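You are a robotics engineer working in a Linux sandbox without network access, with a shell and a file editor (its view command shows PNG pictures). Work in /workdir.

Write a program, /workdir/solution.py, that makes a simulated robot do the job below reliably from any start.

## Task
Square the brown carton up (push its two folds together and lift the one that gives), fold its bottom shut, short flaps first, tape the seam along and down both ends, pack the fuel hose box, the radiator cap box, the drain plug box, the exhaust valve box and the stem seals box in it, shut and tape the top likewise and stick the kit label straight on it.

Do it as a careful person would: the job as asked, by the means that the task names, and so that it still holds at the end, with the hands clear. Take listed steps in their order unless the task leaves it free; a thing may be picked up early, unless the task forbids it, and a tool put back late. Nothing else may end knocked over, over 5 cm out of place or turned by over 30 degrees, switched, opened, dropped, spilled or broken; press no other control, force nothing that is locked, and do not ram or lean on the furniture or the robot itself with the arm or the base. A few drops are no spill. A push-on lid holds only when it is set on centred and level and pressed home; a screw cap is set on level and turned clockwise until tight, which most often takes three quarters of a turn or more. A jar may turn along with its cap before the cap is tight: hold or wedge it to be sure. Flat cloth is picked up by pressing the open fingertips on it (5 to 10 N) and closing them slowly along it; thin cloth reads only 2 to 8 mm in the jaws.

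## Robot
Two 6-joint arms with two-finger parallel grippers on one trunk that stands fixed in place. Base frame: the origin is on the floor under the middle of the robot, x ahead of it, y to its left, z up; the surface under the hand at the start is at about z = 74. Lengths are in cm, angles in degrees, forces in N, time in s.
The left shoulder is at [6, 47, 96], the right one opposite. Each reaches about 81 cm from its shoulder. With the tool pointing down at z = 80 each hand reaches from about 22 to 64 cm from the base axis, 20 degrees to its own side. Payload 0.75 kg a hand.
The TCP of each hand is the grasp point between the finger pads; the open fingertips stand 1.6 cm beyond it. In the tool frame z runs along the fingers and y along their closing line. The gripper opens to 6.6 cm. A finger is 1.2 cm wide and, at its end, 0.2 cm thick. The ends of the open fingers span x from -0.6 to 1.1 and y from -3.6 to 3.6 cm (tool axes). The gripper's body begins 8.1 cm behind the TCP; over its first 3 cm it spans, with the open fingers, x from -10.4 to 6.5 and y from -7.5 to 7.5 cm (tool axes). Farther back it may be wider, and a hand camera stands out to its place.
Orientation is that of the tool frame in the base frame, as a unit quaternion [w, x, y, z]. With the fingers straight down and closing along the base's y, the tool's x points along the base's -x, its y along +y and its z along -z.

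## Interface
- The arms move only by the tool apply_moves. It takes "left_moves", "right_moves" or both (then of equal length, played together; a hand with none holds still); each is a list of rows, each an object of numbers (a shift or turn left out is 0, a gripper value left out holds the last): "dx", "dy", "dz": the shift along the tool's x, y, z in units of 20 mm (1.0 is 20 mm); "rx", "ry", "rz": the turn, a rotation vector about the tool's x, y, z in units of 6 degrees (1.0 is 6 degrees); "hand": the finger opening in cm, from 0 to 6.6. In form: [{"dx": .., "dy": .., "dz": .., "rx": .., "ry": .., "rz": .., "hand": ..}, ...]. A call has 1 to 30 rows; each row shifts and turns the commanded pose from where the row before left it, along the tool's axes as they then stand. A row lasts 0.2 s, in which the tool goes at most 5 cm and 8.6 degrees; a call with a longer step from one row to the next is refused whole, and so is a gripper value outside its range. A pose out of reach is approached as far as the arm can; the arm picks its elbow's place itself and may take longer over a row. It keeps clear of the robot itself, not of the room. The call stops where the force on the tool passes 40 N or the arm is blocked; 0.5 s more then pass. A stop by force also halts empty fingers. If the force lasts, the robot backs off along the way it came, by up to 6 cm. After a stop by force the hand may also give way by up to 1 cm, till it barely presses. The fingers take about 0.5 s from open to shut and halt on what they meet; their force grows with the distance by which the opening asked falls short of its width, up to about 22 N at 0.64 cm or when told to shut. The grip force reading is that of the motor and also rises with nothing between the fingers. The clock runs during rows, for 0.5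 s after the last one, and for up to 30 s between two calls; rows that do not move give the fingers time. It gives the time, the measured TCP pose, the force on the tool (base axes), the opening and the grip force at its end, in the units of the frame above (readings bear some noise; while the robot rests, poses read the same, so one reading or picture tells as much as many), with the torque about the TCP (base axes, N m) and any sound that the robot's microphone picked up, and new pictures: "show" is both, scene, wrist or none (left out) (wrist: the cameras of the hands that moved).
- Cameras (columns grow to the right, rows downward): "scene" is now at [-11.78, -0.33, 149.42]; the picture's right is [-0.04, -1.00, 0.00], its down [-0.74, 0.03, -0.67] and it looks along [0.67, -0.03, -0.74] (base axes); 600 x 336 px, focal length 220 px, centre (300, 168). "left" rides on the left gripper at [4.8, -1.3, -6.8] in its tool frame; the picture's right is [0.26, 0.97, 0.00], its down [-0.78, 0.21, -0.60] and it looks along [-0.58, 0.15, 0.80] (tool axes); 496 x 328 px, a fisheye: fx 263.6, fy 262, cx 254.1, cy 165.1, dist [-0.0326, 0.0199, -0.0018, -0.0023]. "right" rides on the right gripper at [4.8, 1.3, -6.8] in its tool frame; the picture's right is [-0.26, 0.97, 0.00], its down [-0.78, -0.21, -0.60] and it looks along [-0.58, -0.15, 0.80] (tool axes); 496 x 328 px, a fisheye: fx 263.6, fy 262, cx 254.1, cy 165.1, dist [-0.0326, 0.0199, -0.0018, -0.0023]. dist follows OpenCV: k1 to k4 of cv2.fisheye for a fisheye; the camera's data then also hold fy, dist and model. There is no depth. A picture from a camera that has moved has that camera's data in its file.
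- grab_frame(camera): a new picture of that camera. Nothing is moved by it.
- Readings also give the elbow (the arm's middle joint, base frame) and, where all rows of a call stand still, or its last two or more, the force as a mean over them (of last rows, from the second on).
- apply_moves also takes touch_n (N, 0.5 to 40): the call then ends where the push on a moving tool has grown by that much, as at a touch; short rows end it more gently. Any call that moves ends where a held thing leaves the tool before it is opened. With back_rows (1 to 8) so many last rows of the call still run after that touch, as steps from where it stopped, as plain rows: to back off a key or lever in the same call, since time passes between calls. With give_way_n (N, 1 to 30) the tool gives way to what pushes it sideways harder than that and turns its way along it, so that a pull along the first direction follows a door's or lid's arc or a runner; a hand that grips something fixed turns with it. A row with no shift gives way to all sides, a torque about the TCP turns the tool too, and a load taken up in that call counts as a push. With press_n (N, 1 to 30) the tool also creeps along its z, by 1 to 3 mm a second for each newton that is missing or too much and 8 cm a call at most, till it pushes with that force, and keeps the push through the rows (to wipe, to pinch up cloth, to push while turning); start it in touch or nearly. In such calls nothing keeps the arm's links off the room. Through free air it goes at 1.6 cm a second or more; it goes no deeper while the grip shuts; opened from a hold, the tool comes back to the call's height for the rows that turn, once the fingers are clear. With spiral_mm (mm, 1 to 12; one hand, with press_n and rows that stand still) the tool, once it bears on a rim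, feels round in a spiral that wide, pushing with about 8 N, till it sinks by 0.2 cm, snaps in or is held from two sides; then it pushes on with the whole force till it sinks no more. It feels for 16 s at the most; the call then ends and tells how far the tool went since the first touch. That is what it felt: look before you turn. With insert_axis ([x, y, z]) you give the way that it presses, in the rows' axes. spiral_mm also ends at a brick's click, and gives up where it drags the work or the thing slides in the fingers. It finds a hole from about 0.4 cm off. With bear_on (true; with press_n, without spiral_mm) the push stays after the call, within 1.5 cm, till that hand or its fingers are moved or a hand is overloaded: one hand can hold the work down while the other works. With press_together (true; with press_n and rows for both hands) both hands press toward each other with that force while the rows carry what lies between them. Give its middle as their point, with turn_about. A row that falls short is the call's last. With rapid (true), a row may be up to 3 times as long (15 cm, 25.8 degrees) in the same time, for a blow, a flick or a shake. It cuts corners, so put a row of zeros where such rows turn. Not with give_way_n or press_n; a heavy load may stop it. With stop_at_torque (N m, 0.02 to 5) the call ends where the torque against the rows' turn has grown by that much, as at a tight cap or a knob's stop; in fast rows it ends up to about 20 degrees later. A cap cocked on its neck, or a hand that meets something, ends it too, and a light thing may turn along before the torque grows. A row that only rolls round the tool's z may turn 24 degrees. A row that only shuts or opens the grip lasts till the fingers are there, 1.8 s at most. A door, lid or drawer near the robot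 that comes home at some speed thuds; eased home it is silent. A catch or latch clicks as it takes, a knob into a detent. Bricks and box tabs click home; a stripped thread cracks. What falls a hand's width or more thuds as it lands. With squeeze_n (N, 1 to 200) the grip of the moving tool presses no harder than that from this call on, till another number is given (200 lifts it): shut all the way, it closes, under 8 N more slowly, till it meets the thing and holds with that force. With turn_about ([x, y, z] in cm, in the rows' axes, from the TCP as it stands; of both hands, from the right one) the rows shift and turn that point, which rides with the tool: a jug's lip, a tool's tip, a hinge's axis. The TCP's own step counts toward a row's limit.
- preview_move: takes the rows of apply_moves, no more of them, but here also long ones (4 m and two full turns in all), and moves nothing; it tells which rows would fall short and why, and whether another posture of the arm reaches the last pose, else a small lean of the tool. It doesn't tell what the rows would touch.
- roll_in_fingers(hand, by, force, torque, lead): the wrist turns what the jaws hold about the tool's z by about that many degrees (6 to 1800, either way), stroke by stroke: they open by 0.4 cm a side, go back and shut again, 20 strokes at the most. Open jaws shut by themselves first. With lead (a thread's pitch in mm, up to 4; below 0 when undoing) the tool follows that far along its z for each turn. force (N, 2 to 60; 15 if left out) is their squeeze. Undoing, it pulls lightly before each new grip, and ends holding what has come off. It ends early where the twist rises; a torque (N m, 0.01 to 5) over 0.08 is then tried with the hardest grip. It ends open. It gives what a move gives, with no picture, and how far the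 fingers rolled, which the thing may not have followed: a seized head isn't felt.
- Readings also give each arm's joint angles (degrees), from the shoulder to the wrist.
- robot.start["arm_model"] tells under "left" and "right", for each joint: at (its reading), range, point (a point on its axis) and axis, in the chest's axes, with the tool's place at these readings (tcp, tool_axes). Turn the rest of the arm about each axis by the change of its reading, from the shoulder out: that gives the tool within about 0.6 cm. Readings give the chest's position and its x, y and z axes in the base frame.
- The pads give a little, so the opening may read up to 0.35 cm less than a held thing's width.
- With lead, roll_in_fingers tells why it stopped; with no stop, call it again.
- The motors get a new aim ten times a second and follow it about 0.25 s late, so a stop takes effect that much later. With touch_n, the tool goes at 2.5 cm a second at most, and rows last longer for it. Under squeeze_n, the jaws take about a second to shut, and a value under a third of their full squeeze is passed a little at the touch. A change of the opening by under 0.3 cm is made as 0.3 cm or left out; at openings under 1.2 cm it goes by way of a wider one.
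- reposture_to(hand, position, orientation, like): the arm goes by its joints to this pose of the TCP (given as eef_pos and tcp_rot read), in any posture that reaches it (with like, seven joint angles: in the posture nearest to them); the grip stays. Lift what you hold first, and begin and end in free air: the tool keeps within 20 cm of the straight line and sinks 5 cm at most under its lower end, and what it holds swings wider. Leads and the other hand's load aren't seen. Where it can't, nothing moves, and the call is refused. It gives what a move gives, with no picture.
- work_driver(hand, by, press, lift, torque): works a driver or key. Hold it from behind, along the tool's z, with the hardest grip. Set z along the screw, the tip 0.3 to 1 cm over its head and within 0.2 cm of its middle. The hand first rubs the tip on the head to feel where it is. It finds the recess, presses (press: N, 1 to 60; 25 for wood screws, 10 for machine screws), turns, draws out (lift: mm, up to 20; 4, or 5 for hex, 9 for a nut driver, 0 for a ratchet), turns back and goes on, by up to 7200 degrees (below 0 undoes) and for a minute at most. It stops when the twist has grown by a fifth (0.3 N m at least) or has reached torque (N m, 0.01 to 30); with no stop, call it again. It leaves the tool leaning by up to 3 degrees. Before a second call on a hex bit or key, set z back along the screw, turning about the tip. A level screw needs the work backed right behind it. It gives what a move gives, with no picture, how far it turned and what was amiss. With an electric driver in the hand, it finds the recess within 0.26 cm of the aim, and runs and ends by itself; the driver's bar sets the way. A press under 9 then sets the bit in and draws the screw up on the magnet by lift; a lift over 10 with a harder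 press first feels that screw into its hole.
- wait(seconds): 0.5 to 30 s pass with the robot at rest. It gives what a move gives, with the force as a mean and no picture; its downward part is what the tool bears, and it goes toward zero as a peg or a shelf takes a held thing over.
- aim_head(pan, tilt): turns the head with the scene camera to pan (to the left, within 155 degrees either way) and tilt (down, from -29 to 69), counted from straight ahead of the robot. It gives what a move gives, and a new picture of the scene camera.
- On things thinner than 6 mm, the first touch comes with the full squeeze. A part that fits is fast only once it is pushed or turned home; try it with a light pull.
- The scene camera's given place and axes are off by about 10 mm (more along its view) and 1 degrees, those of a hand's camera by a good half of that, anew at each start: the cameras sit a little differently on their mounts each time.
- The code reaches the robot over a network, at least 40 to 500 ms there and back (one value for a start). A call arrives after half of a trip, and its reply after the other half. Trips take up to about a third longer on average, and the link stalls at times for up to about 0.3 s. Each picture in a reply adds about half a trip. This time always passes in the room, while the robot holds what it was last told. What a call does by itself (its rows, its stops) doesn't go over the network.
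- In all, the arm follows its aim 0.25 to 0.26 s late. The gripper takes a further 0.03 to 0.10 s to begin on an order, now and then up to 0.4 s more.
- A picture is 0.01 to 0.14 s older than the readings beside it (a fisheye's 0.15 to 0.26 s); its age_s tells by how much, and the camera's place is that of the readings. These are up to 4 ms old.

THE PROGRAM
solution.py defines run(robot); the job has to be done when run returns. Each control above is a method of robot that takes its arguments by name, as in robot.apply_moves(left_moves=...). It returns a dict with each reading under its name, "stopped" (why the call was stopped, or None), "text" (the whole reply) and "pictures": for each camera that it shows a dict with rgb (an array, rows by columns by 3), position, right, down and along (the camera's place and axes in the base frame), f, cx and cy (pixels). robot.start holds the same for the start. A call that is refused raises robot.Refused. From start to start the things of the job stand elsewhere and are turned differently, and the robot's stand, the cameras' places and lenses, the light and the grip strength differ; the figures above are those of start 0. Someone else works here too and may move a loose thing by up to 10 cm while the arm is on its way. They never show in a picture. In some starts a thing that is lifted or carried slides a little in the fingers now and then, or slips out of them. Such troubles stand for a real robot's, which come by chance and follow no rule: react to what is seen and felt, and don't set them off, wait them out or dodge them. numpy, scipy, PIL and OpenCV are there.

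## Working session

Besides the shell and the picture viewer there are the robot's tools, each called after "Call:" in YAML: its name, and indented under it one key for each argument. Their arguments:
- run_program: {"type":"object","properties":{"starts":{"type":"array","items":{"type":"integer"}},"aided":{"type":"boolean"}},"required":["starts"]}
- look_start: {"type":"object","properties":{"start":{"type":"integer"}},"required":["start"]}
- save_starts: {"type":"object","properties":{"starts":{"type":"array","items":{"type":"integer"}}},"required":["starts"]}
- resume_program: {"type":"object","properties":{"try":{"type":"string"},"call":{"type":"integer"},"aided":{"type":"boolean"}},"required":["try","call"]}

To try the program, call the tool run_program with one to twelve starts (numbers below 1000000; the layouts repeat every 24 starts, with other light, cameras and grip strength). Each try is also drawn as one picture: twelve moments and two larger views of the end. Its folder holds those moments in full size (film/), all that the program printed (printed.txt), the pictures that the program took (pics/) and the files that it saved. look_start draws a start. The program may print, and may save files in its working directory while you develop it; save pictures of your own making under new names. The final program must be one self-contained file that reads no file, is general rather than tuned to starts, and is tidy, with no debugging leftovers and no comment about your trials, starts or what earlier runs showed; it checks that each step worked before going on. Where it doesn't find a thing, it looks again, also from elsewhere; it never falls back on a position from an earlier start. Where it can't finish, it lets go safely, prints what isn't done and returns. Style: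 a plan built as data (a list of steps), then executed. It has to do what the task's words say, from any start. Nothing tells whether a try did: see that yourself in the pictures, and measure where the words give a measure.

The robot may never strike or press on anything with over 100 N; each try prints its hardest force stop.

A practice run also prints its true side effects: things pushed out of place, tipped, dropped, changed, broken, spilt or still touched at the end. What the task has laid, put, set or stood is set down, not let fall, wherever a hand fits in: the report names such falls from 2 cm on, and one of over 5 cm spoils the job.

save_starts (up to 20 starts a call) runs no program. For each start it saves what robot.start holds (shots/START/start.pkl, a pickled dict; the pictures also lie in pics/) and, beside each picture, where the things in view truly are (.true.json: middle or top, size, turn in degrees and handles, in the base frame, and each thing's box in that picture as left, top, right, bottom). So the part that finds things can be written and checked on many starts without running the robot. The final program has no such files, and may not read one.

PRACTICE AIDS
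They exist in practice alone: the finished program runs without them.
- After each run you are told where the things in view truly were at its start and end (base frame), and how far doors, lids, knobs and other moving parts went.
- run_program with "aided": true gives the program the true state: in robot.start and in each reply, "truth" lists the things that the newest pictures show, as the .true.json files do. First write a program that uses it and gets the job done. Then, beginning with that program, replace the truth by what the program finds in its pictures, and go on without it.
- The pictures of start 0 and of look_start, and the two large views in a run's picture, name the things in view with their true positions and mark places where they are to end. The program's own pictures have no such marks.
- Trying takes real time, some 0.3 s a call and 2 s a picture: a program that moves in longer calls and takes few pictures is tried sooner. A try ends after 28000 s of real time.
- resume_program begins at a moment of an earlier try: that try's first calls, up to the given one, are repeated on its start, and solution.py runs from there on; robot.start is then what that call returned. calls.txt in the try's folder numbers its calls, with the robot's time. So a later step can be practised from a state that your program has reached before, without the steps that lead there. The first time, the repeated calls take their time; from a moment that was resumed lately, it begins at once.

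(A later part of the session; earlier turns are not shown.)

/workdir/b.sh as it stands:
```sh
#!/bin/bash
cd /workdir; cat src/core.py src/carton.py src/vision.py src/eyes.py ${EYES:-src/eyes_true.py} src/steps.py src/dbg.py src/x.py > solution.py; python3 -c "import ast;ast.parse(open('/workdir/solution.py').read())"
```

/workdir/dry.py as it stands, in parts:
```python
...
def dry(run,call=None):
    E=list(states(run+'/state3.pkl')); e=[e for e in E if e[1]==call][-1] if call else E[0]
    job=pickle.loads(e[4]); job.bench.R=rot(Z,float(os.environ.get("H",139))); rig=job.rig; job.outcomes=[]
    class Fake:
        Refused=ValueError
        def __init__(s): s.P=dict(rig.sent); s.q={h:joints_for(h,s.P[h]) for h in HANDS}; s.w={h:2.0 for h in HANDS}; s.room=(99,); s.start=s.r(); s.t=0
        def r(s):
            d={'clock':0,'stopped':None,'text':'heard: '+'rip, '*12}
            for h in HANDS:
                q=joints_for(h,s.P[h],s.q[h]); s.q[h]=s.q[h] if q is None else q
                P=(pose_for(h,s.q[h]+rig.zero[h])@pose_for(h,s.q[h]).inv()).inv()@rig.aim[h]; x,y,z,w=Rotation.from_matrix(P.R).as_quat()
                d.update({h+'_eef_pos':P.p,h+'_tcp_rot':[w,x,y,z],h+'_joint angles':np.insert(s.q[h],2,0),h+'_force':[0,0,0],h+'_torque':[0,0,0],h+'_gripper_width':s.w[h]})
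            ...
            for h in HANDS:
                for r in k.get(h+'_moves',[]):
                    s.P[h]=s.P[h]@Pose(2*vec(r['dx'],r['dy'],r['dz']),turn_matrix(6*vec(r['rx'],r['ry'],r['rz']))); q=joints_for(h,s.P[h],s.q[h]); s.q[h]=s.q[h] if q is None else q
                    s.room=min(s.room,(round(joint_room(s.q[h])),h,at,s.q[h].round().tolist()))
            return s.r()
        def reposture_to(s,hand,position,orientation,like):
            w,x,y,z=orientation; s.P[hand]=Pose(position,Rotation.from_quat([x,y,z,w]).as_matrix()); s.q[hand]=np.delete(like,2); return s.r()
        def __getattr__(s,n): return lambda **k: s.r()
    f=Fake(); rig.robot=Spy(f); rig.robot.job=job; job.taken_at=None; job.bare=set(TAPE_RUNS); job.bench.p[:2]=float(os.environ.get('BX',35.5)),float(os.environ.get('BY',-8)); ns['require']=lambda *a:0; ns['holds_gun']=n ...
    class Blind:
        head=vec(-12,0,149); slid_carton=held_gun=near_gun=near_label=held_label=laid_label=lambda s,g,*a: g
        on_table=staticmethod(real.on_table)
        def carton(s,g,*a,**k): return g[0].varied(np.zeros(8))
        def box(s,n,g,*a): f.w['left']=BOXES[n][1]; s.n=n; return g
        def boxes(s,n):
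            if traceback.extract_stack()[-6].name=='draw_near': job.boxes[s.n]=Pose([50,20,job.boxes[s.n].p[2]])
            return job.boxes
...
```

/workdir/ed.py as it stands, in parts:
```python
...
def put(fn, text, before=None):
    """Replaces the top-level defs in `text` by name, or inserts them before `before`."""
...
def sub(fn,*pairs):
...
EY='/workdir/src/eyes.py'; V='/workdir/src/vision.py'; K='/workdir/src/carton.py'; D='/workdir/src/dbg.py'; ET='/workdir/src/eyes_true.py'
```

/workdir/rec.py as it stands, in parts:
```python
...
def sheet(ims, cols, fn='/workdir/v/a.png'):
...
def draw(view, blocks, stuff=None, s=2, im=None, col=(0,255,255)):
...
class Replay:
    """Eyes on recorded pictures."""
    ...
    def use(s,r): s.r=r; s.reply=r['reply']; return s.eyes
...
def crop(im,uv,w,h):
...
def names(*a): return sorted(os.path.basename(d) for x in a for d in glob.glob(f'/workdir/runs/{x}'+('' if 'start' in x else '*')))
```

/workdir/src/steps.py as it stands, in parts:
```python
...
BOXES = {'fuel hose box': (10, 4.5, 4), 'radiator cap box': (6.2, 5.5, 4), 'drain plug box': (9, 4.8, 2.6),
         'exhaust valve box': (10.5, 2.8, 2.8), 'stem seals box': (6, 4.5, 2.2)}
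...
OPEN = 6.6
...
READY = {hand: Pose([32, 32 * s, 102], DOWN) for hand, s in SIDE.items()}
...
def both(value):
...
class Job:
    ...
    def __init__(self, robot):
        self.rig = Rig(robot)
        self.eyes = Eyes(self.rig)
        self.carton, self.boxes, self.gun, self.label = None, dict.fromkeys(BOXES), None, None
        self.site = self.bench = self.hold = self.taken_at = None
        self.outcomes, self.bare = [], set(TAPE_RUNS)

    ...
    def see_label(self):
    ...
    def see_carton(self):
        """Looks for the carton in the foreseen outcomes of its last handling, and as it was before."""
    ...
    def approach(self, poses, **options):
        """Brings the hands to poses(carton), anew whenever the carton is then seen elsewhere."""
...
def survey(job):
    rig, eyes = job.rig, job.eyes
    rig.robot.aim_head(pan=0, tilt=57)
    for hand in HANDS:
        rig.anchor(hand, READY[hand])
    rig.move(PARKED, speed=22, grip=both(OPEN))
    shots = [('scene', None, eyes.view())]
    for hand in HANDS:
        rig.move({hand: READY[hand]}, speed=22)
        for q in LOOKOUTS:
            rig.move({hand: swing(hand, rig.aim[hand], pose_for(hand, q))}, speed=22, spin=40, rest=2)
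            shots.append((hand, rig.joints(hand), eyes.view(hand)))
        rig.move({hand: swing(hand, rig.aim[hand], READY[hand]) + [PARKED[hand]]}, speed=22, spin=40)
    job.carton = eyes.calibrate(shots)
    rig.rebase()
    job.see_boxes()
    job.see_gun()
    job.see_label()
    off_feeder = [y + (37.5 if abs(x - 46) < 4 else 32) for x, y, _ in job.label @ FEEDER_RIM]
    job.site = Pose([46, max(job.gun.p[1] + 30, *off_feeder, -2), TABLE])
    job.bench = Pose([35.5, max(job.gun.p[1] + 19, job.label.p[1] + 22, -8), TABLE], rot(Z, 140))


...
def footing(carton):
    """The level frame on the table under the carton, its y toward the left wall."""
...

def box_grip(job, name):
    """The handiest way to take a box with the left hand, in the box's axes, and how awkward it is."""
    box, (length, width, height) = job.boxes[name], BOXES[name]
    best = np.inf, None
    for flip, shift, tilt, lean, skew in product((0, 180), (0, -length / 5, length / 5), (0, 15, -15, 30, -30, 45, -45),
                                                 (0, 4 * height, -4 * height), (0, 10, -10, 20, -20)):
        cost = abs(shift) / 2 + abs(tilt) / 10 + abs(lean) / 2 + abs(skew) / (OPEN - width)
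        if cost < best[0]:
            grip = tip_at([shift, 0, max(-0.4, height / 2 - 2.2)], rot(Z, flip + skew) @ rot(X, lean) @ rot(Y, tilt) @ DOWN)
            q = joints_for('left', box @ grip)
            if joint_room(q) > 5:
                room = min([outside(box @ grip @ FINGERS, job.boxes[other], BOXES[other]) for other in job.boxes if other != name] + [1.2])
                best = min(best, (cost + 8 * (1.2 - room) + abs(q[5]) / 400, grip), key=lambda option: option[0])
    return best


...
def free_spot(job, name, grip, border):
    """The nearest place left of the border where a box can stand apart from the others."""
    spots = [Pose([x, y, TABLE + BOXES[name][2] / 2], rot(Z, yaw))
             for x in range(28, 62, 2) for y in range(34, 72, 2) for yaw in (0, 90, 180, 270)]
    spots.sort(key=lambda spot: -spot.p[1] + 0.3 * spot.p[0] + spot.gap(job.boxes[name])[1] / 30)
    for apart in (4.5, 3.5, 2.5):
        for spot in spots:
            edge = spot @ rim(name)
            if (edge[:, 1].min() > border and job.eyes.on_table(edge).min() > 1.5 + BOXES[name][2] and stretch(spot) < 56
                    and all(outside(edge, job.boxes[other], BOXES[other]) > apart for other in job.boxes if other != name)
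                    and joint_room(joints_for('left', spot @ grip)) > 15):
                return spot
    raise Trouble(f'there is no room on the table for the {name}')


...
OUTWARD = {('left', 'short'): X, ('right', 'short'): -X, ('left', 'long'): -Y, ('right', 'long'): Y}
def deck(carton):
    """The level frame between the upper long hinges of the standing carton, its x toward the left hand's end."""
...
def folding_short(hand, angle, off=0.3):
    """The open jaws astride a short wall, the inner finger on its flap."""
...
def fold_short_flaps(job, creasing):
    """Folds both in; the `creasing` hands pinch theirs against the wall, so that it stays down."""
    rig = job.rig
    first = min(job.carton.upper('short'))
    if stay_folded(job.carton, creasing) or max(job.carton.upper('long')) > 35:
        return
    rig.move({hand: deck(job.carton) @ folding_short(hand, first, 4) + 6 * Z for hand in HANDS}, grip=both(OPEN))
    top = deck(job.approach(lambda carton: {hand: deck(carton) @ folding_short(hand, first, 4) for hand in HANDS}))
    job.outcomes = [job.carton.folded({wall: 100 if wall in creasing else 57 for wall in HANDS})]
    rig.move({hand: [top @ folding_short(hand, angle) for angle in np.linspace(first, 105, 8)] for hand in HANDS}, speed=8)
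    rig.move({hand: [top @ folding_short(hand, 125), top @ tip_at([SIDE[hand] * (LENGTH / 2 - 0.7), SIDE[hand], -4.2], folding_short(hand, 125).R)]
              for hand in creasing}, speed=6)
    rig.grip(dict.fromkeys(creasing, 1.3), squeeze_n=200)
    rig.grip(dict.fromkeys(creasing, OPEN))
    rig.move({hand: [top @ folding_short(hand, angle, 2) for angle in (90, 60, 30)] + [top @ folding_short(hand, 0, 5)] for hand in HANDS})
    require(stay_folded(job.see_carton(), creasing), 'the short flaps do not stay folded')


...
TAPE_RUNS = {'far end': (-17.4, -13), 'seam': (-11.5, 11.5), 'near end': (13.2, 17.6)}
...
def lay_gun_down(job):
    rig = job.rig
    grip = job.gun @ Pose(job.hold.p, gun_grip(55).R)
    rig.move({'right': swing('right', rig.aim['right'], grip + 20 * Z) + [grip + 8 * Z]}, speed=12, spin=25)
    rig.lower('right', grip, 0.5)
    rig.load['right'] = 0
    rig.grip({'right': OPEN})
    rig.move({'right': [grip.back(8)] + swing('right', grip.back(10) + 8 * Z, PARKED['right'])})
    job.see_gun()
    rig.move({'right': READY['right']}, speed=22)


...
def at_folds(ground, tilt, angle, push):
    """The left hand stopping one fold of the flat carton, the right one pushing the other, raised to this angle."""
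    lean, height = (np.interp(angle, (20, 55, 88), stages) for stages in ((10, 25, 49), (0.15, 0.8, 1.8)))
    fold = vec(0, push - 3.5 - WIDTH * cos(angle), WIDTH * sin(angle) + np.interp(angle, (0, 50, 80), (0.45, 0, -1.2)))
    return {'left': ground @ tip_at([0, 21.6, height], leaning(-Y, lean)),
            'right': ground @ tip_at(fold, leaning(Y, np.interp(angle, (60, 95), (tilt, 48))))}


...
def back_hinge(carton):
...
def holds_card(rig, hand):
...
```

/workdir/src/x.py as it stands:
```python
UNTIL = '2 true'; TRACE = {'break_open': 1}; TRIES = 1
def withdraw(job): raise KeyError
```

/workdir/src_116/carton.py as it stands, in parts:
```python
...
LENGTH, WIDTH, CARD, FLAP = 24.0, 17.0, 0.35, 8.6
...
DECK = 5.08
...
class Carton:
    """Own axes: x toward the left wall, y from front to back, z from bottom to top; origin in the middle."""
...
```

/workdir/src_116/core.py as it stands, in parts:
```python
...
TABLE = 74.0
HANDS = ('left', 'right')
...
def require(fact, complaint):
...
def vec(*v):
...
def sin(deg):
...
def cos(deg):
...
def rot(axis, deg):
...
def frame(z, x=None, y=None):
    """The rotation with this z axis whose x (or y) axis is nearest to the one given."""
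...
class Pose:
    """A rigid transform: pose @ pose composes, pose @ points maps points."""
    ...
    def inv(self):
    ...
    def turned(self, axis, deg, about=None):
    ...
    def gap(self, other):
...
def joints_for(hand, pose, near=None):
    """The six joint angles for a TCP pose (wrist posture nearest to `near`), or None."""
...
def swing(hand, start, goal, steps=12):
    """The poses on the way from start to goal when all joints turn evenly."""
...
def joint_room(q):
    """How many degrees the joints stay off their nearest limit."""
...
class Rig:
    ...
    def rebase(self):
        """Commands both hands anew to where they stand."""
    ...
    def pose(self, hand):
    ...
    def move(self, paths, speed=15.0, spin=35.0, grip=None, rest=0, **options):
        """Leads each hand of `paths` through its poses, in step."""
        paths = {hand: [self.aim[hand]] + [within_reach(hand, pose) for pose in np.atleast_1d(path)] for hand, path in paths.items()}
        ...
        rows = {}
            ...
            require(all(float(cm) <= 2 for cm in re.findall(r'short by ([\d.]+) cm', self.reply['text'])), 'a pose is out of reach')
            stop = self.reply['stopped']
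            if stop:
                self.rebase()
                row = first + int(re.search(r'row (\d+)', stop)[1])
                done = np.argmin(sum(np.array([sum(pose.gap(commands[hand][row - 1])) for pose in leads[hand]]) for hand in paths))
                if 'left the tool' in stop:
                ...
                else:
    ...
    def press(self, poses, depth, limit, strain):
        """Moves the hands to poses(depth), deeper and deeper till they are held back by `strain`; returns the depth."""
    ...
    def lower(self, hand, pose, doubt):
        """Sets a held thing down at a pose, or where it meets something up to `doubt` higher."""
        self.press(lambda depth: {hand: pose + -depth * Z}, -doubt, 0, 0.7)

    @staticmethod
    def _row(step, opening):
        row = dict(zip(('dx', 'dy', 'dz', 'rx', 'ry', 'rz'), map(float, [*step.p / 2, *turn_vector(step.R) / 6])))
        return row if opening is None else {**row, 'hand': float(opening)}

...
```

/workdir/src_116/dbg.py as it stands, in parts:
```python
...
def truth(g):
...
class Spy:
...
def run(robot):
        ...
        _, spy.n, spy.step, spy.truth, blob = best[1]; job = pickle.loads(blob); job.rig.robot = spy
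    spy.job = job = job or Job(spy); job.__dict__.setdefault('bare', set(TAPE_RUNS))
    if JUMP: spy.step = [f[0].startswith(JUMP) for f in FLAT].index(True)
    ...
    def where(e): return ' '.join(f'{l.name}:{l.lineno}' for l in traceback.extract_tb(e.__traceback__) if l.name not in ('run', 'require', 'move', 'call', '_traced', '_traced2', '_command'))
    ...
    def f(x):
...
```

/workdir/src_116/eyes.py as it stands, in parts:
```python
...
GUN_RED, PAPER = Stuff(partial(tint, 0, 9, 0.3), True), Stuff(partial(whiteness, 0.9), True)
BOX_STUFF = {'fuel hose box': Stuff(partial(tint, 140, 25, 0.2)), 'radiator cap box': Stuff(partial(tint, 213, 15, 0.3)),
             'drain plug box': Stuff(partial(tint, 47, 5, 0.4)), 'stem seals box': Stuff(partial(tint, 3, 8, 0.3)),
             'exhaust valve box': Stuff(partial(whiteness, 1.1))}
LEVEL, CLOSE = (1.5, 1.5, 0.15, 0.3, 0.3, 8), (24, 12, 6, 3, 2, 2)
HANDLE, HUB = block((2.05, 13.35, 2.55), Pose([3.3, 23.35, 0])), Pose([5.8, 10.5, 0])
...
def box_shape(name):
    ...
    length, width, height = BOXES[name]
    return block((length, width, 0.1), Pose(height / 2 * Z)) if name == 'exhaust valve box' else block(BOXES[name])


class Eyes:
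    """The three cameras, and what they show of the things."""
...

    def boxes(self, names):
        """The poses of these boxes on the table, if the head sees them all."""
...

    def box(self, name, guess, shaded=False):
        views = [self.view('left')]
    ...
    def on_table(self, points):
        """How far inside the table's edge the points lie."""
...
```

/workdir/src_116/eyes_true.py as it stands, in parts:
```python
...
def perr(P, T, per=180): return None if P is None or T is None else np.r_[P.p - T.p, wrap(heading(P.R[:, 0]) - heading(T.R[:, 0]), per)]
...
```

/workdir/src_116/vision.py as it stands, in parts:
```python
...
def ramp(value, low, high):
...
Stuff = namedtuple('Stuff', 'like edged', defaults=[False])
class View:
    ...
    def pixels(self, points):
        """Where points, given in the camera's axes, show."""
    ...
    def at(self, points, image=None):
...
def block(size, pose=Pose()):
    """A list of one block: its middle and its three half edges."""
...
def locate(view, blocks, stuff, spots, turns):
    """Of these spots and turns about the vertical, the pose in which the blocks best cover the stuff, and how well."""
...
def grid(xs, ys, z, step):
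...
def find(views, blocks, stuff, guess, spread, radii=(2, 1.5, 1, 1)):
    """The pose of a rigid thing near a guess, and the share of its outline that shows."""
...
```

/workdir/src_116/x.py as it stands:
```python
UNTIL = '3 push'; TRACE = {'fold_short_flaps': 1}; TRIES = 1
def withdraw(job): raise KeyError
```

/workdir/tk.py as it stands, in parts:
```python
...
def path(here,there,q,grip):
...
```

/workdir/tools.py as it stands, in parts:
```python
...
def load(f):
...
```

View /workdir/v/a.png

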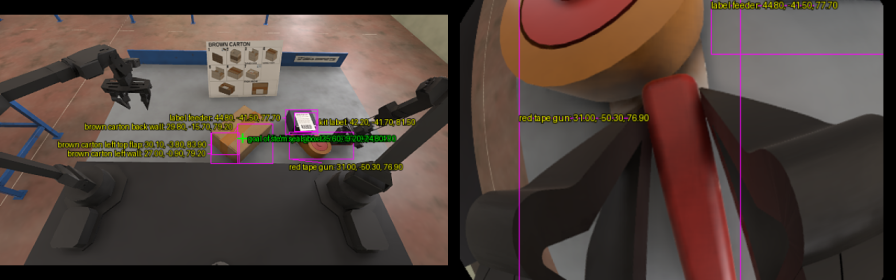

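```bash
cd /workdir && python3 - <<'E'
from ed import *
sub(C,"""            require(all(float(cm) <= 2 for cm in re.findall(r'short by ([\\d.]+) cm', self.reply['text'])), 'a pose is out of reach')
            stop = self.reply['stopped']
""","""            stop = self.reply['stopped']
            if 'short by' in self.reply['text'] and not stop:
                self.rebase()
                return require(all(self.aim[hand].gap(path[-1])[0] < 2.5 for hand, path in paths.items()), 'a pose is out of reach')
""",
"""        self.press(lambda depth: {hand: pose + -depth * Z}, -doubt, 0, 0.7)
""","""        try:
            self.press(lambda depth: {hand: pose + -depth * Z}, -doubt, 0, 0.7)
        except Trouble:
            if self.pose(hand).gap(pose)[0] > 3:
                raise
""")
sub(S,"self.site = self.bench = self.hold","self.site = self.bench = self.gun_home = self.hold",
"    job.see_label()\n    off_feeder","    job.see_label()\n    job.gun_home = job.gun\n    off_feeder",
"grip = job.gun @ Pose(job.hold.p","grip = job.gun_home @ Pose(job.hold.p",
"""                    and joint_room(joints_for('left', spot @ grip)) > 15):""","""                    and elbow_room(spot @ grip) > 15):""",
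"""            q = joints_for('left', box @ grip)
            if joint_room(q) > 5:""","""            if elbow_room(box @ grip) > 5:""",
"abs(q[5]) / 400, grip)","abs(joints_for('left', box @ grip)[5]) / 400, grip)",
"np.interp(angle, (0, 50, 80), (0.45, 0, -1.2))","np.interp(angle, (0, 30, 60, 80), (0.45, 0.2, -1.2, -2))",
"""    rig.move({hand: deck(job.carton) @ folding_short(hand, first, 4) + 6 * Z for hand in HANDS}, grip=both(OPEN))
    top = deck(job.approach(lambda carton: {hand: deck(carton) @ folding_short(hand, first, 4) for hand in HANDS}))
""","""    start = {hand: folding_short(hand, first) + 3.5 * OUTWARD[hand, 'short'] for hand in HANDS}
    rig.move({hand: deck(job.carton) @ start[hand] + 6 * Z for hand in HANDS}, grip=both(OPEN))
    top = deck(job.approach(lambda carton: {hand: deck(carton) @ start[hand] for hand in HANDS}))
""")
put(S,'''
def elbow_room(pose):
    """How many degrees the left arm's joints stay off their limits, and off folding it against its own base."""
    q = joints_for('left', pose)
    return joint_room(q) if q is None else min(joint_room(q), 160 - q[2])
''','def box_grip')
put(S,'''
def on_back_flap(swivel, hinge, rise, pitch):
    return hinge @ Pose(6.8 * vec(-cos(rise), 0, sin(rise)), frame(rot(Y, pitch) @ rot(Z, swivel) @ X, x=Y))

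def stand_up(job):
    """Lifts the lying carton by its upper bottom flap and sets it down on its top flaps."""
    rig = job.rig
    if job.carton.stands:
        return
    grip, y = partial(on_back_flap, np.interp(job.site.p[1], (8, 22), (-35, -27))), max(-1, job.site.p[1] - 13)
    carton = job.approach(lambda carton: {'left': swing('left', rig.aim['left'], grip(back_hinge(carton), 0, 38) + vec(-2.4, 0, 8))},
                          grip={'left': OPEN})
    hinge, ground = back_hinge(carton), footing(carton)
    rig.move({'left': [grip(hinge, 0, 38) + vec(x, 0, 1.2) for x in (-2.4, 1.2)]}, speed=8)
    rig.move({'left': grip(hinge, 0, 0).turned(ground.R[:, 1], 20, ground @ ((FLAP + DECK) * X))}, speed=8)
    rig.grip({'left': 0}, squeeze_n=200)
    require(holds_card(rig, 'left'), 'the bottom flap was missed')
    job.outcomes = [Carton(Pose([36, y + 2, 87.6], frame(-Z, x=Y)), 47)]
    rig.move({'left': [grip(Pose([x, y, TABLE + z]), rise, rise)
                       for x, z, rise in [(39, 22.5, 30), (40, 24, 60), (42, 21.5, 82), (42, 18.8, 90)]]}, speed=8, spin=25)
    rig.grip({'left': OPEN})
    rig.move({'left': [rig.aim['left'] + vec(0, 6, 5.5), READY['left'] + 6 * Z]})
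    require(job.see_carton().stands, 'the carton does not stand')
''')
sub(D,"job.__dict__.setdefault('bare', set(TAPE_RUNS))","job.__dict__.setdefault('gun_home', job.gun)")
sub('/workdir/dry.py',"job.outcomes=[]\n","job.outcomes=[]; job.gun_home=job.gun\n","os.environ.get(\"H\",139)","os.environ.get(\"H\",140)","float(os.environ.get('BY',-8))","float(os.environ.get('BY',job.bench.p[1]))")
E
grep -h "slipped" runs/1*/printed.txt | sed 's/:[0-9]*//g' | sort | uniq -c | sort -rn | head; cat t3.py | head -30 | cut -c1-200; cat t.py
```

```text
      3 TROUBLE take_gun the held thing slipped out
      3 TROUBLE pack the held thing slipped out
      3 TROUBLE pack take_box the held thing slipped out
      1 TROUBLE withdraw unwind the held thing slipped out
      1 TROUBLE withdraw lay_gun_down the held thing slipped out
      1 TROUBLE make_room take_box the held thing slipped out
      1 TROUBLE make_room set_box_down the held thing slipped out
      1 TROUBLE make_room set_box_down lower press the held thing slipped out
from rec import *
import t
D=[]
for run in names('084_start0','085','091'):
    g,R=replay(run)
    for r in R:
        if r['kind']=='held_gun' and r['n']%2:
            e=g.use(r); D.append(([e.view('right'),e.view()], g.pose('right')@r['res'].inv()))
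        if r['kind']=='near_gun':
            e=g.use(r); D.append(([e.view('right')], r['res']))
def model(x): return np.vstack([drum(3.65+x[0], 0.2, Pose([5.75+x[1], 10, 2.4+x[2]])), block((2+x[3], 12.7-x[4], 2.4+x[5]), Pose([3.3, 23.05+x[4]/2, 0]))])
views=[v for vs,P in D for v in vs]; own=[i for i,(vs,P) in enumerate(D) for v in vs]; base=[D[i][1].inv()@v.pose for i,v in zip(own,views)]
x,m=fit(views,model,[.3]*6+[.7,.7,.7,2,2,2]*len(D),GUN_RED,(8,5,3,2,2,1.5,1.5,1),lambda x:[nudge(x[6+6*i:])@b for i,b in zip(own,base)])
print(len(D),np.round(x[:6]*100),m)
ims=[cv2.resize(draw(v,model(x),GUN_RED,2),(600,400),interpolation=cv2.INTER_AREA) for v in (views[0],views[1])]
sheet(ims,2)
import sys,glob,pickle
ns={'__name__':'sol'}; exec(compile(open('/workdir/solution.py').read(),'solution.py','exec'),ns); globals().update({k:v for k,v in ns.items() if k[0]!='_'})
```

Call:
save_starts:
  starts: [1020,1021,1022,1023,1024,1025,1026,1027,1028,1029,1030,1031,1032,1033,1034,1035,1036,1037,1038,1039]

```text
shots/1020: start.pkl, pics/000_scene.true.json, pics/000_right.true.json, pics/000_left.true.json
shots/1021: start.pkl, pics/000_scene.true.json, pics/000_right.true.json, pics/000_left.true.json
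shots/1022: start.pkl, pics/000_scene.true.json, pics/000_right.true.json, pics/000_left.true.json
shots/1023: start.pkl, pics/000_scene.true.json, pics/000_right.true.json, pics/000_left.true.json
shots/1024: start.pkl, pics/000_scene.true.json, pics/000_right.true.json, pics/000_left.true.json
shots/1025: start.pkl, pics/000_scene.true.json, pics/000_right.true.json, pics/000_left.true.json
shots/1026: start.pkl, pics/000_scene.true.json, pics/000_right.true.json, pics/000_left.true.json
shots/1027: start.pkl, pics/000_scene.true.json, pics/000_right.true.json, pics/000_left.true.json
shots/1028: start.pkl, pics/000_scene.true.json, pics/000_right.true.json, pics/000_left.true.json
shots/1029: start.pkl, pics/000_scene.true.json, pics/000_right.true.json, pics/000_left.true.json
shots/1030: start.pkl, pics/000_scene.true.json, pics/000_right.true.json, pics/000_left.true.json
shots/1031: start.pkl, pics/000_scene.true.json, pics/000_right.true.json, pics/000_left.true.json
shots/1032: start.pkl, pics/000_scene.true.json, pics/000_right.true.json, pics/000_left.true.json
shots/1033: start.pkl, pics/000_scene.true.json, pics/000_right.true.json, pics/000_left.true.json
shots/1034: start.pkl, pics/000_scene.true.json, pics/000_right.true.json, pics/000_left.true.json
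shots/1035: start.pkl, pics/000_scene.true.json, pics/000_right.true.json, pics/000_left.true.json
shots/1036: start.pkl, pics/000_scene.true.json, pics/000_right.true.json, pics/000_left.true.json
shots/1037: start.pkl, pics/000_scene.true.json, pics/000_right.true.json, pics/000_left.true.json
shots/1038: start.pkl, pics/000_scene.true.json, pics/000_right.true.json, pics/000_left.true.json
shots/1039: start.pkl, pics/000_scene.true.json, pics/000_right.true.json, pics/000_left.true.json
```

```bash
cd /workdir && python3 - <<'E'
from ed import *
s=open(EY).read()
a=s.index("    def boxes(self, names):"); b=s.index("    def box(self, name")
s=s[:a]+'''    def boxes(self, names, camera='scene'):
        """The poses of those of these boxes that the camera sees on the table."""
        view, found = self.view(camera), {}
        table = np.where(np.abs(view.rgb - 1).max(-1, keepdims=True) < 0.3, view.rgb, 1)
        view.rgb /= cv2.medianBlur((table * 128).astype(np.uint8), 41) / 128
        spots = grid((18, 76), (-30, 80), TABLE, 0.7)
        spots = spots[self.on_table(spots) > 0]
        for name in filter(names.__contains__, BOX_STUFF):
            size, colour = BOXES[name], BOX_STUFF[name].like
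            stuff = Stuff(lambda rgb: 0.4 * np.minimum(colour(rgb), 1) + 0.6 * ramp(np.abs(rgb - 1).max(-1), 0.1, 0.25), True)
            near = spots + size[2] / 2 * Z
            near = near[view.at(near, cv2.blur(np.minimum(colour(view.rgb), 1), (15, 15))) > 0.06]
            guess, cover = locate(view, block(size), stuff, near, range(0, 180, 10))
            pose, match = find([view], block(size), stuff, guess, LEVEL)
            self.match = cover, match
            if match > 0.15:
                found[name] = pose
                spots = spots[(np.abs(pose.inv() @ spots) > np.divide(size, 2) + 1).any(1)]
        return found

'''+s[b:]
s=s.replace("partial(tint, 140, 25, 0.2)","partial(tint, 125, 40, 0.18)")
open(EY,'w').write(s)
E
echo > src/x.py; ./b.sh; cat > ts.py <<'E'
from rec import *
import json
def shot(i):
    S=pickle.load(open(f'/workdir/shots/{i}/start.pkl','rb')); d=json.load(open(f'/workdir/shots/{i}/pics/000_scene.true.json')); d=d if isinstance(d,list) else d['things']
    g=Replay(); e=g.use(dict(pics=S['pictures'],reply=S)); g.truth={t['name']:t for t in d}
    rgb=e.view().at(grid((30, 60), (-35, 50), TABLE, 2)); plain = rgb[np.ptp(rgb, axis=1) < 0.17 * rgb.max(1)]
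    e.grey['scene']=np.median(plain[plain[:, 1] > 0.6 * np.percentile(plain[:, 1], 85)], axis=0); e.table=np.array([[0,1,-66.],[1,0,-74],[-1,0,22]]); g.share=len(plain)/len(rgb)
    return g,e
ALL=sorted(int(os.path.basename(d)) for d in glob.glob('/workdir/shots/*'))
if __name__=='__main__':
    H={n:[] for n in list(BOXES)+['brown carton front bottom flap']}; G=[]; tot=0
    for i in ALL:
        g,e=shot(i); v=e.view(); G.append(e.grey['scene']); f=e.boxes(list(BOXES)); bad=[]
        for n in H:
            if n in g.truth:
                P=Pose(g.truth[n]['centre'],rot(Z,g.truth[n].get('yaw',0))); c=crop(v.rgb,v.pixels(v.pose.inv()@P.p),*((26,20) if n in BOXES else (10,4)))
                r_,g_,b_=np.moveaxis(c,-1,0); ch=(r_-(g_+b_)/2+.866j*(g_-b_))/(c.max(-1)+.1); k=abs(ch)>=np.percentile(abs(ch),88); m=np.median(ch[k].real)+1j*np.median(ch[k].imag); H[n].append((np.angle(m,deg=True),100*abs(m),100*np.percentile(c.min(-1),92)))
                if n in BOXES:
                    d=perr(f.get(n),P); tot+=1
                    if d is None or (abs(d)>[5,5,2,20]).any(): bad.append((n[:4],None if d is None else d.round().tolist()))
        if bad: print(i,*bad)
    print(tot); G=np.array(G); print('cast',np.sort(100*np.ptp(G,axis=1)/G.max(1))[-6:],'bright',np.sort(G[:,1])[[0,1,-2,-1]])
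    for n in H: print(n[:8],*np.percentile(H[n],[0,5,50,95,100],axis=0).T.round())
E
time python3 ts.py
```

```text
2 ('radi', [-0.0, -2.0, 0.0, 86.0])
5 ('radi', [-2.0, -1.0, -0.0, -89.0])
6 ('radi', [-1.0, -1.0, 0.0, 86.0])
13 ('radi', [0.0, -0.0, 0.0, -75.0])
15 ('fuel', None)
1003 ('fuel', None)
1014 ('radi', [6.0, 1.0, 0.0, 85.0]) ('stem', None)
1019 ('fuel', [10.0, -2.0, -0.0, 69.0]) ('exha', [6.0, 1.0, -0.0, -1.0]) ('stem', [8.0, 1.0, -0.0, 3.0])
1020 ('radi', [-2.0, -0.0, 0.0, 85.0])
1021 ('radi', [-3.0, -1.0, 0.0, -64.0])
335
cast [ 9.7  9.7 10.5 14.1 14.5 15.6] bright [ 99.6 101.4 167.3 175.7]
fuel hos [-142.   45.  128.  135.  139.] [16. 18. 27. 33. 35.] [ 68. 134. 168. 197. 201.]
radiator [-147. -146. -145. -142.    5.] [28. 34. 45. 50. 52.] [116. 151. 176. 197. 206.]
drain pl [40. 41. 43. 46. 46.] [38. 43. 59. 66. 70.] [121. 131. 163. 181. 193.]
exhaust  [ 17.  32.  38.  44. 118.] [ 6.  8. 11. 17. 24.] [140. 141. 170. 187. 197.]
stem sea [ 5.  6.  7. 11. 31.] [27. 34. 48. 59. 62.] [104. 118. 147. 182. 188.]
brown ca [-20.   9.  31.  33.  33.] [ 5.  7. 36. 38. 38.] [40. 43. 71. 77. 81.]
real	0m31.428s
user	0m31.405s
sys	0m0.144s
```

```bash
cd /workdir && python3 - <<'E'
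from ts import *
ims=[]
for i in (15,1003,1014,1019):
    g,e=shot(i); v=e.view(); f=e.boxes(list(BOXES)); im=cv2.resize(g.r['pics']['scene']['rgb'],None,fx=2,fy=2,interpolation=cv2.INTER_CUBIC)
    for n,P in f.items(): im=draw(v,block(BOXES[n],P),None,2,im)
    ims.append(crop(im,2*v.pixels(v.pose.inv()@vec(45,22,76)),330,260)); print(i,g.reply['head pan, tilt'],e.grey['scene'])
sheet(ims,4)
E
```

```text
15 [-6.8, 63.7] [122.2 123.5 121.8]
1003 [8.1, 56.4] [128.5 119.1 109.9]
1014 [3.3, 41.7] [114.5 113.2 113. ]
1019 [5.2, 58.4] [126.  131.2 132.4]
```

View /workdir/v/a.png

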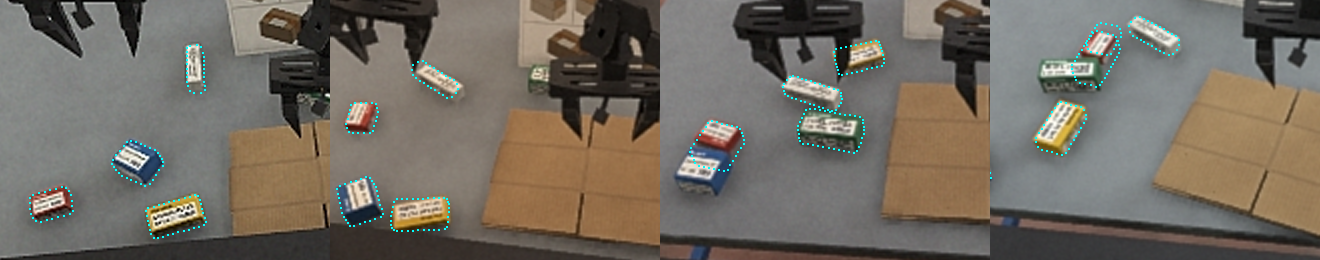

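```bash
cd /workdir && python3 - <<'E'
from ed import *
sub(EY,"""            size, colour = BOXES[name], BOX_STUFF[name].like
            stuff = Stuff(lambda rgb: 0.4 * np.minimum(colour(rgb), 1) + 0.6 * ramp(np.abs(rgb - 1).max(-1), 0.1, 0.25), True)
            near = spots + size[2] / 2 * Z
            near = near[view.at(near, cv2.blur(np.minimum(colour(view.rgb), 1), (15, 15))) > 0.06]
""","""            size, stuff = BOXES[name], Stuff(partial(like_box, name), True)
            near = spots + size[2] / 2 * Z
            colour = view.at(near, cv2.GaussianBlur(np.minimum(BOX_STUFF[name].like(view.rgb), 1), (0, 0), 6))
            near = near[colour > max(0.04, 0.6 * colour.max() * (name != WHITE_BOX))]
""","LEVEL, CLOSE =","WHITE_BOX = 'exhaust valve box'\nLEVEL, CLOSE =","if name == 'exhaust valve box' else","if name == WHITE_BOX else","< 0.17 * rgb.max(1)","< 0.24 * rgb.max(1)")
put(EY,'''
def like_box(name, rgb):
    """How well colours suit a box with its labels: unlike the table and the other boxes, best its own colour."""
    foreign = np.max([stuff.like(rgb) for other, stuff in BOX_STUFF.items() if other not in (name, WHITE_BOX)], axis=0)
    return 0.4 * np.minimum(BOX_STUFF[name].like(rgb), 1) + 0.6 * ramp(np.abs(rgb - 1).max(-1), 0.1, 0.25) * (1 - foreign)
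''','class Eyes')
sub('/workdir/ts.py','0.17','0.24')
E
./b.sh; (python3 ts.py | head -14) & python3 tb.py 118 119 | grep -v "radiator.* -*[6789][0-9]\.[0-9 ]\]" | cut -c1-110 | tail -42; wait
```

```text
2 ('radi', [-0.0, -2.0, 0.0, 86.0])
5 ('radi', [-2.0, -1.0, -0.0, -89.0])
6 ('radi', [-1.0, -1.0, 0.0, 86.0])
8 ('radi', [0.0, -0.0, 0.0, 78.0]) ('stem', [-42.0, 18.0, -0.0, -86.0])
13 ('radi', [0.0, -0.0, 0.0, -75.0])
14 ('stem', None)
15 ('fuel', None)
48 ('fuel', None)
1003 ('fuel', None)
1016 ('stem', [-41.0, 20.0, 0.0, 13.0])
1019 ('exha', [6.0, 1.0, -0.0, -1.0]) ('stem', [5.0, 2.0, -0.0, 2.0])
1020 ('radi', [-2.0, -0.0, 0.0, 85.0])
1021 ('radi', [-3.0, -1.0, 0.0, -64.0])
1022 ('stem', None)
118_start15 30 [ 0.2  0.3 -0.  -1.2] [0.3 0.1 0.  1.9] 4
118_start9 53 exhaust valve box [ 1.3 -0.3 -0.  -0. ]
118_start9 66 exhaust valve box [ 1.3 -0.3 -0.  -0. ]
118_start9 73 exhaust valve box [ 1.3 -0.3 -0.   0. ]
118_start9 86 drain plug box [ 1.2 -0.6 -0.  -0.8]
118_start9 86 exhaust valve box [ 1.3 -0.3 -0.   0.1]
118_start9 20 [ 0.8 -0.5 -0.  -1.7] [0.1 0.1 0.  3. ] 3
119_start15 141 exhaust valve box [ 2.   0.5  0.  -1.9]
119_start15 74 [ 0.2  0.3 -0.  -0.2] [0.3 0.1 0.  2.2] 9
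119_start16 30 [ 0.5 -0.2 -0.  -0.6] [0.1 0.1 0.  2.5] 4
119_start17 15 [ 0.1  0.2 -0.   0.1] [0.1 0.1 0.  1.2] 2
119_start18 25 [ 0.2  0.5 -0.   0.5] [0.2 0.2 0.  1. ] 3
119_start19 96 fuel hose box [-1.8  0.3 -0.  35.2]
119_start19 149 fuel hose box [-1.8  0.5  0.  25.1]
119_start19 170 fuel hose box [-1.8  0.3  0.  35.5]
119_start19 102 [-0.6  0.4 -0.   0.8] [0.2 0.1 0.  3.3] 13
119_start20 15 [ 0.6 -0.1 -0.  -1.2] [0.1 0.1 0.  3.6] 2
119_start21 53 stem seals box [-0.3  1.3  0.   0.2]
119_start21 66 drain plug box [ 0.1  1.4  0.  -0.8]
119_start21 66 stem seals box [-0.2  1.2  0.   9.8]
119_start21 79 radiator cap box [0.1 1.4 0.  0.1]
119_start21 79 drain plug box [ 0.1  1.5  0.  -0.9]
119_start21 79 stem seals box [-0.3  1.3  0.   0.2]
119_start21 92 fuel hose box [ 0.2  1.2 -0.  -0.1]
119_start21 92 radiator cap box [0.1 1.4 0.  0.2]
119_start21 92 drain plug box [ 0.1  1.4  0.  -0.6]
119_start21 92 stem seals box [-0.3  1.3  0.   0.2]
119_start21 15 [-0.2  0.9 -0.  -0.2] [0.1 0.1 0.  3.3] 3
119_start22 35 [ 0.2 -0.1  0.  -1.1] [0.3 0.1 0.  3.7] 5
119_start23 38 fuel hose box [  0.1   0.7   0.  -12.5]
119_start23 38 stem seals box [ -0.   -0.2   0.  -13.2]
119_start23 53 fuel hose box [  0.1   0.7   0.  -12.5]
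119_start23 53 stem seals box [  0.   -0.1   0.  -12.5]
119_start23 66 fuel hose box [  0.1   0.6   0.  -12.1]
119_start23 66 stem seals box [  0.   -0.1   0.  -12.5]
119_start23 79 fuel hose box [  0.1   0.6   0.  -12.2]
119_start23 79 stem seals box [  0.   -0.1   0.  -12.6]
119_start23 92 fuel hose box [  0.1   0.6   0.  -12.5]
119_start23 92 stem seals box None
119_start23 105 stem seals box None
119_start23 118 stem seals box None
119_start23 23 [-0.  -0.7 -0.  -0. ] [0.1 0.2 0.  0.8] 4
```

```bash
cd /workdir && python3 - <<'E'
from ed import *
sub(EY,"""            colour = view.at(near, cv2.GaussianBlur(np.minimum(BOX_STUFF[name].like(view.rgb), 1), (0, 0), 6))
            near = near[colour > max(0.04, 0.6 * colour.max() * (name != WHITE_BOX))]
""","""            colour = cv2.GaussianBlur(np.minimum(BOX_STUFF[name].like(view.rgb), 1), (0, 0), 6)
            near = near[view.at(near, colour - np.maximum(0.04, 0.65 * cv2.dilate(colour, np.ones((21, 21))))) > 0]
""")
E
./b.sh; (python3 ts.py | grep "^[0-9]* (" | grep -v "^[0-9]* ('radi', \[-*[012]\.0, -*[012]\.0[^(]*$") & python3 tb.py 109 112 115 118 119 | grep -E "None|\[ *-?([2-9]|[0-9][0-9])\.|\[ *-?[0-9.]+ +-?([2-9]|[0-9][0-9])\." | cut -c1-110 | tail -12; wait
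```

```text
15 ('fuel', None)
1003 ('fuel', None)
1019 ('exha', [6.0, 1.0, -0.0, -1.0]) ('stem', [5.0, 2.0, -0.0, 2.0])
1021 ('radi', [-3.0, -1.0, 0.0, -64.0])
115_start13 38 exhaust valve box [2.2 1.7 0.  1.6]
115_start13 53 fuel hose box [  2.1   0.6   0.  -10. ]
115_start13 53 exhaust valve box [2.3 1.7 0.  1.5]
115_start13 66 exhaust valve box [2.3 1.7 0.  1.5]
115_start13 79 exhaust valve box [ 2.1  1.5 -0.   1.2]
115_start13 92 exhaust valve box [ 2.   1.5 -0.   1.4]
118_start12 79 exhaust valve box [  1.    2.3  -0.  -19.2]
119_start15 86 exhaust valve box [2.1 0.8 0.  4.5]
119_start15 97 exhaust valve box [2.1 0.6 0.  5.4]
119_start15 130 exhaust valve box [2.1 0.7 0.  4.3]
119_start15 141 exhaust valve box [2.1 0.7 0.  4.2]
119_start15 152 exhaust valve box [2.1 0.7 0.  4.8]
```

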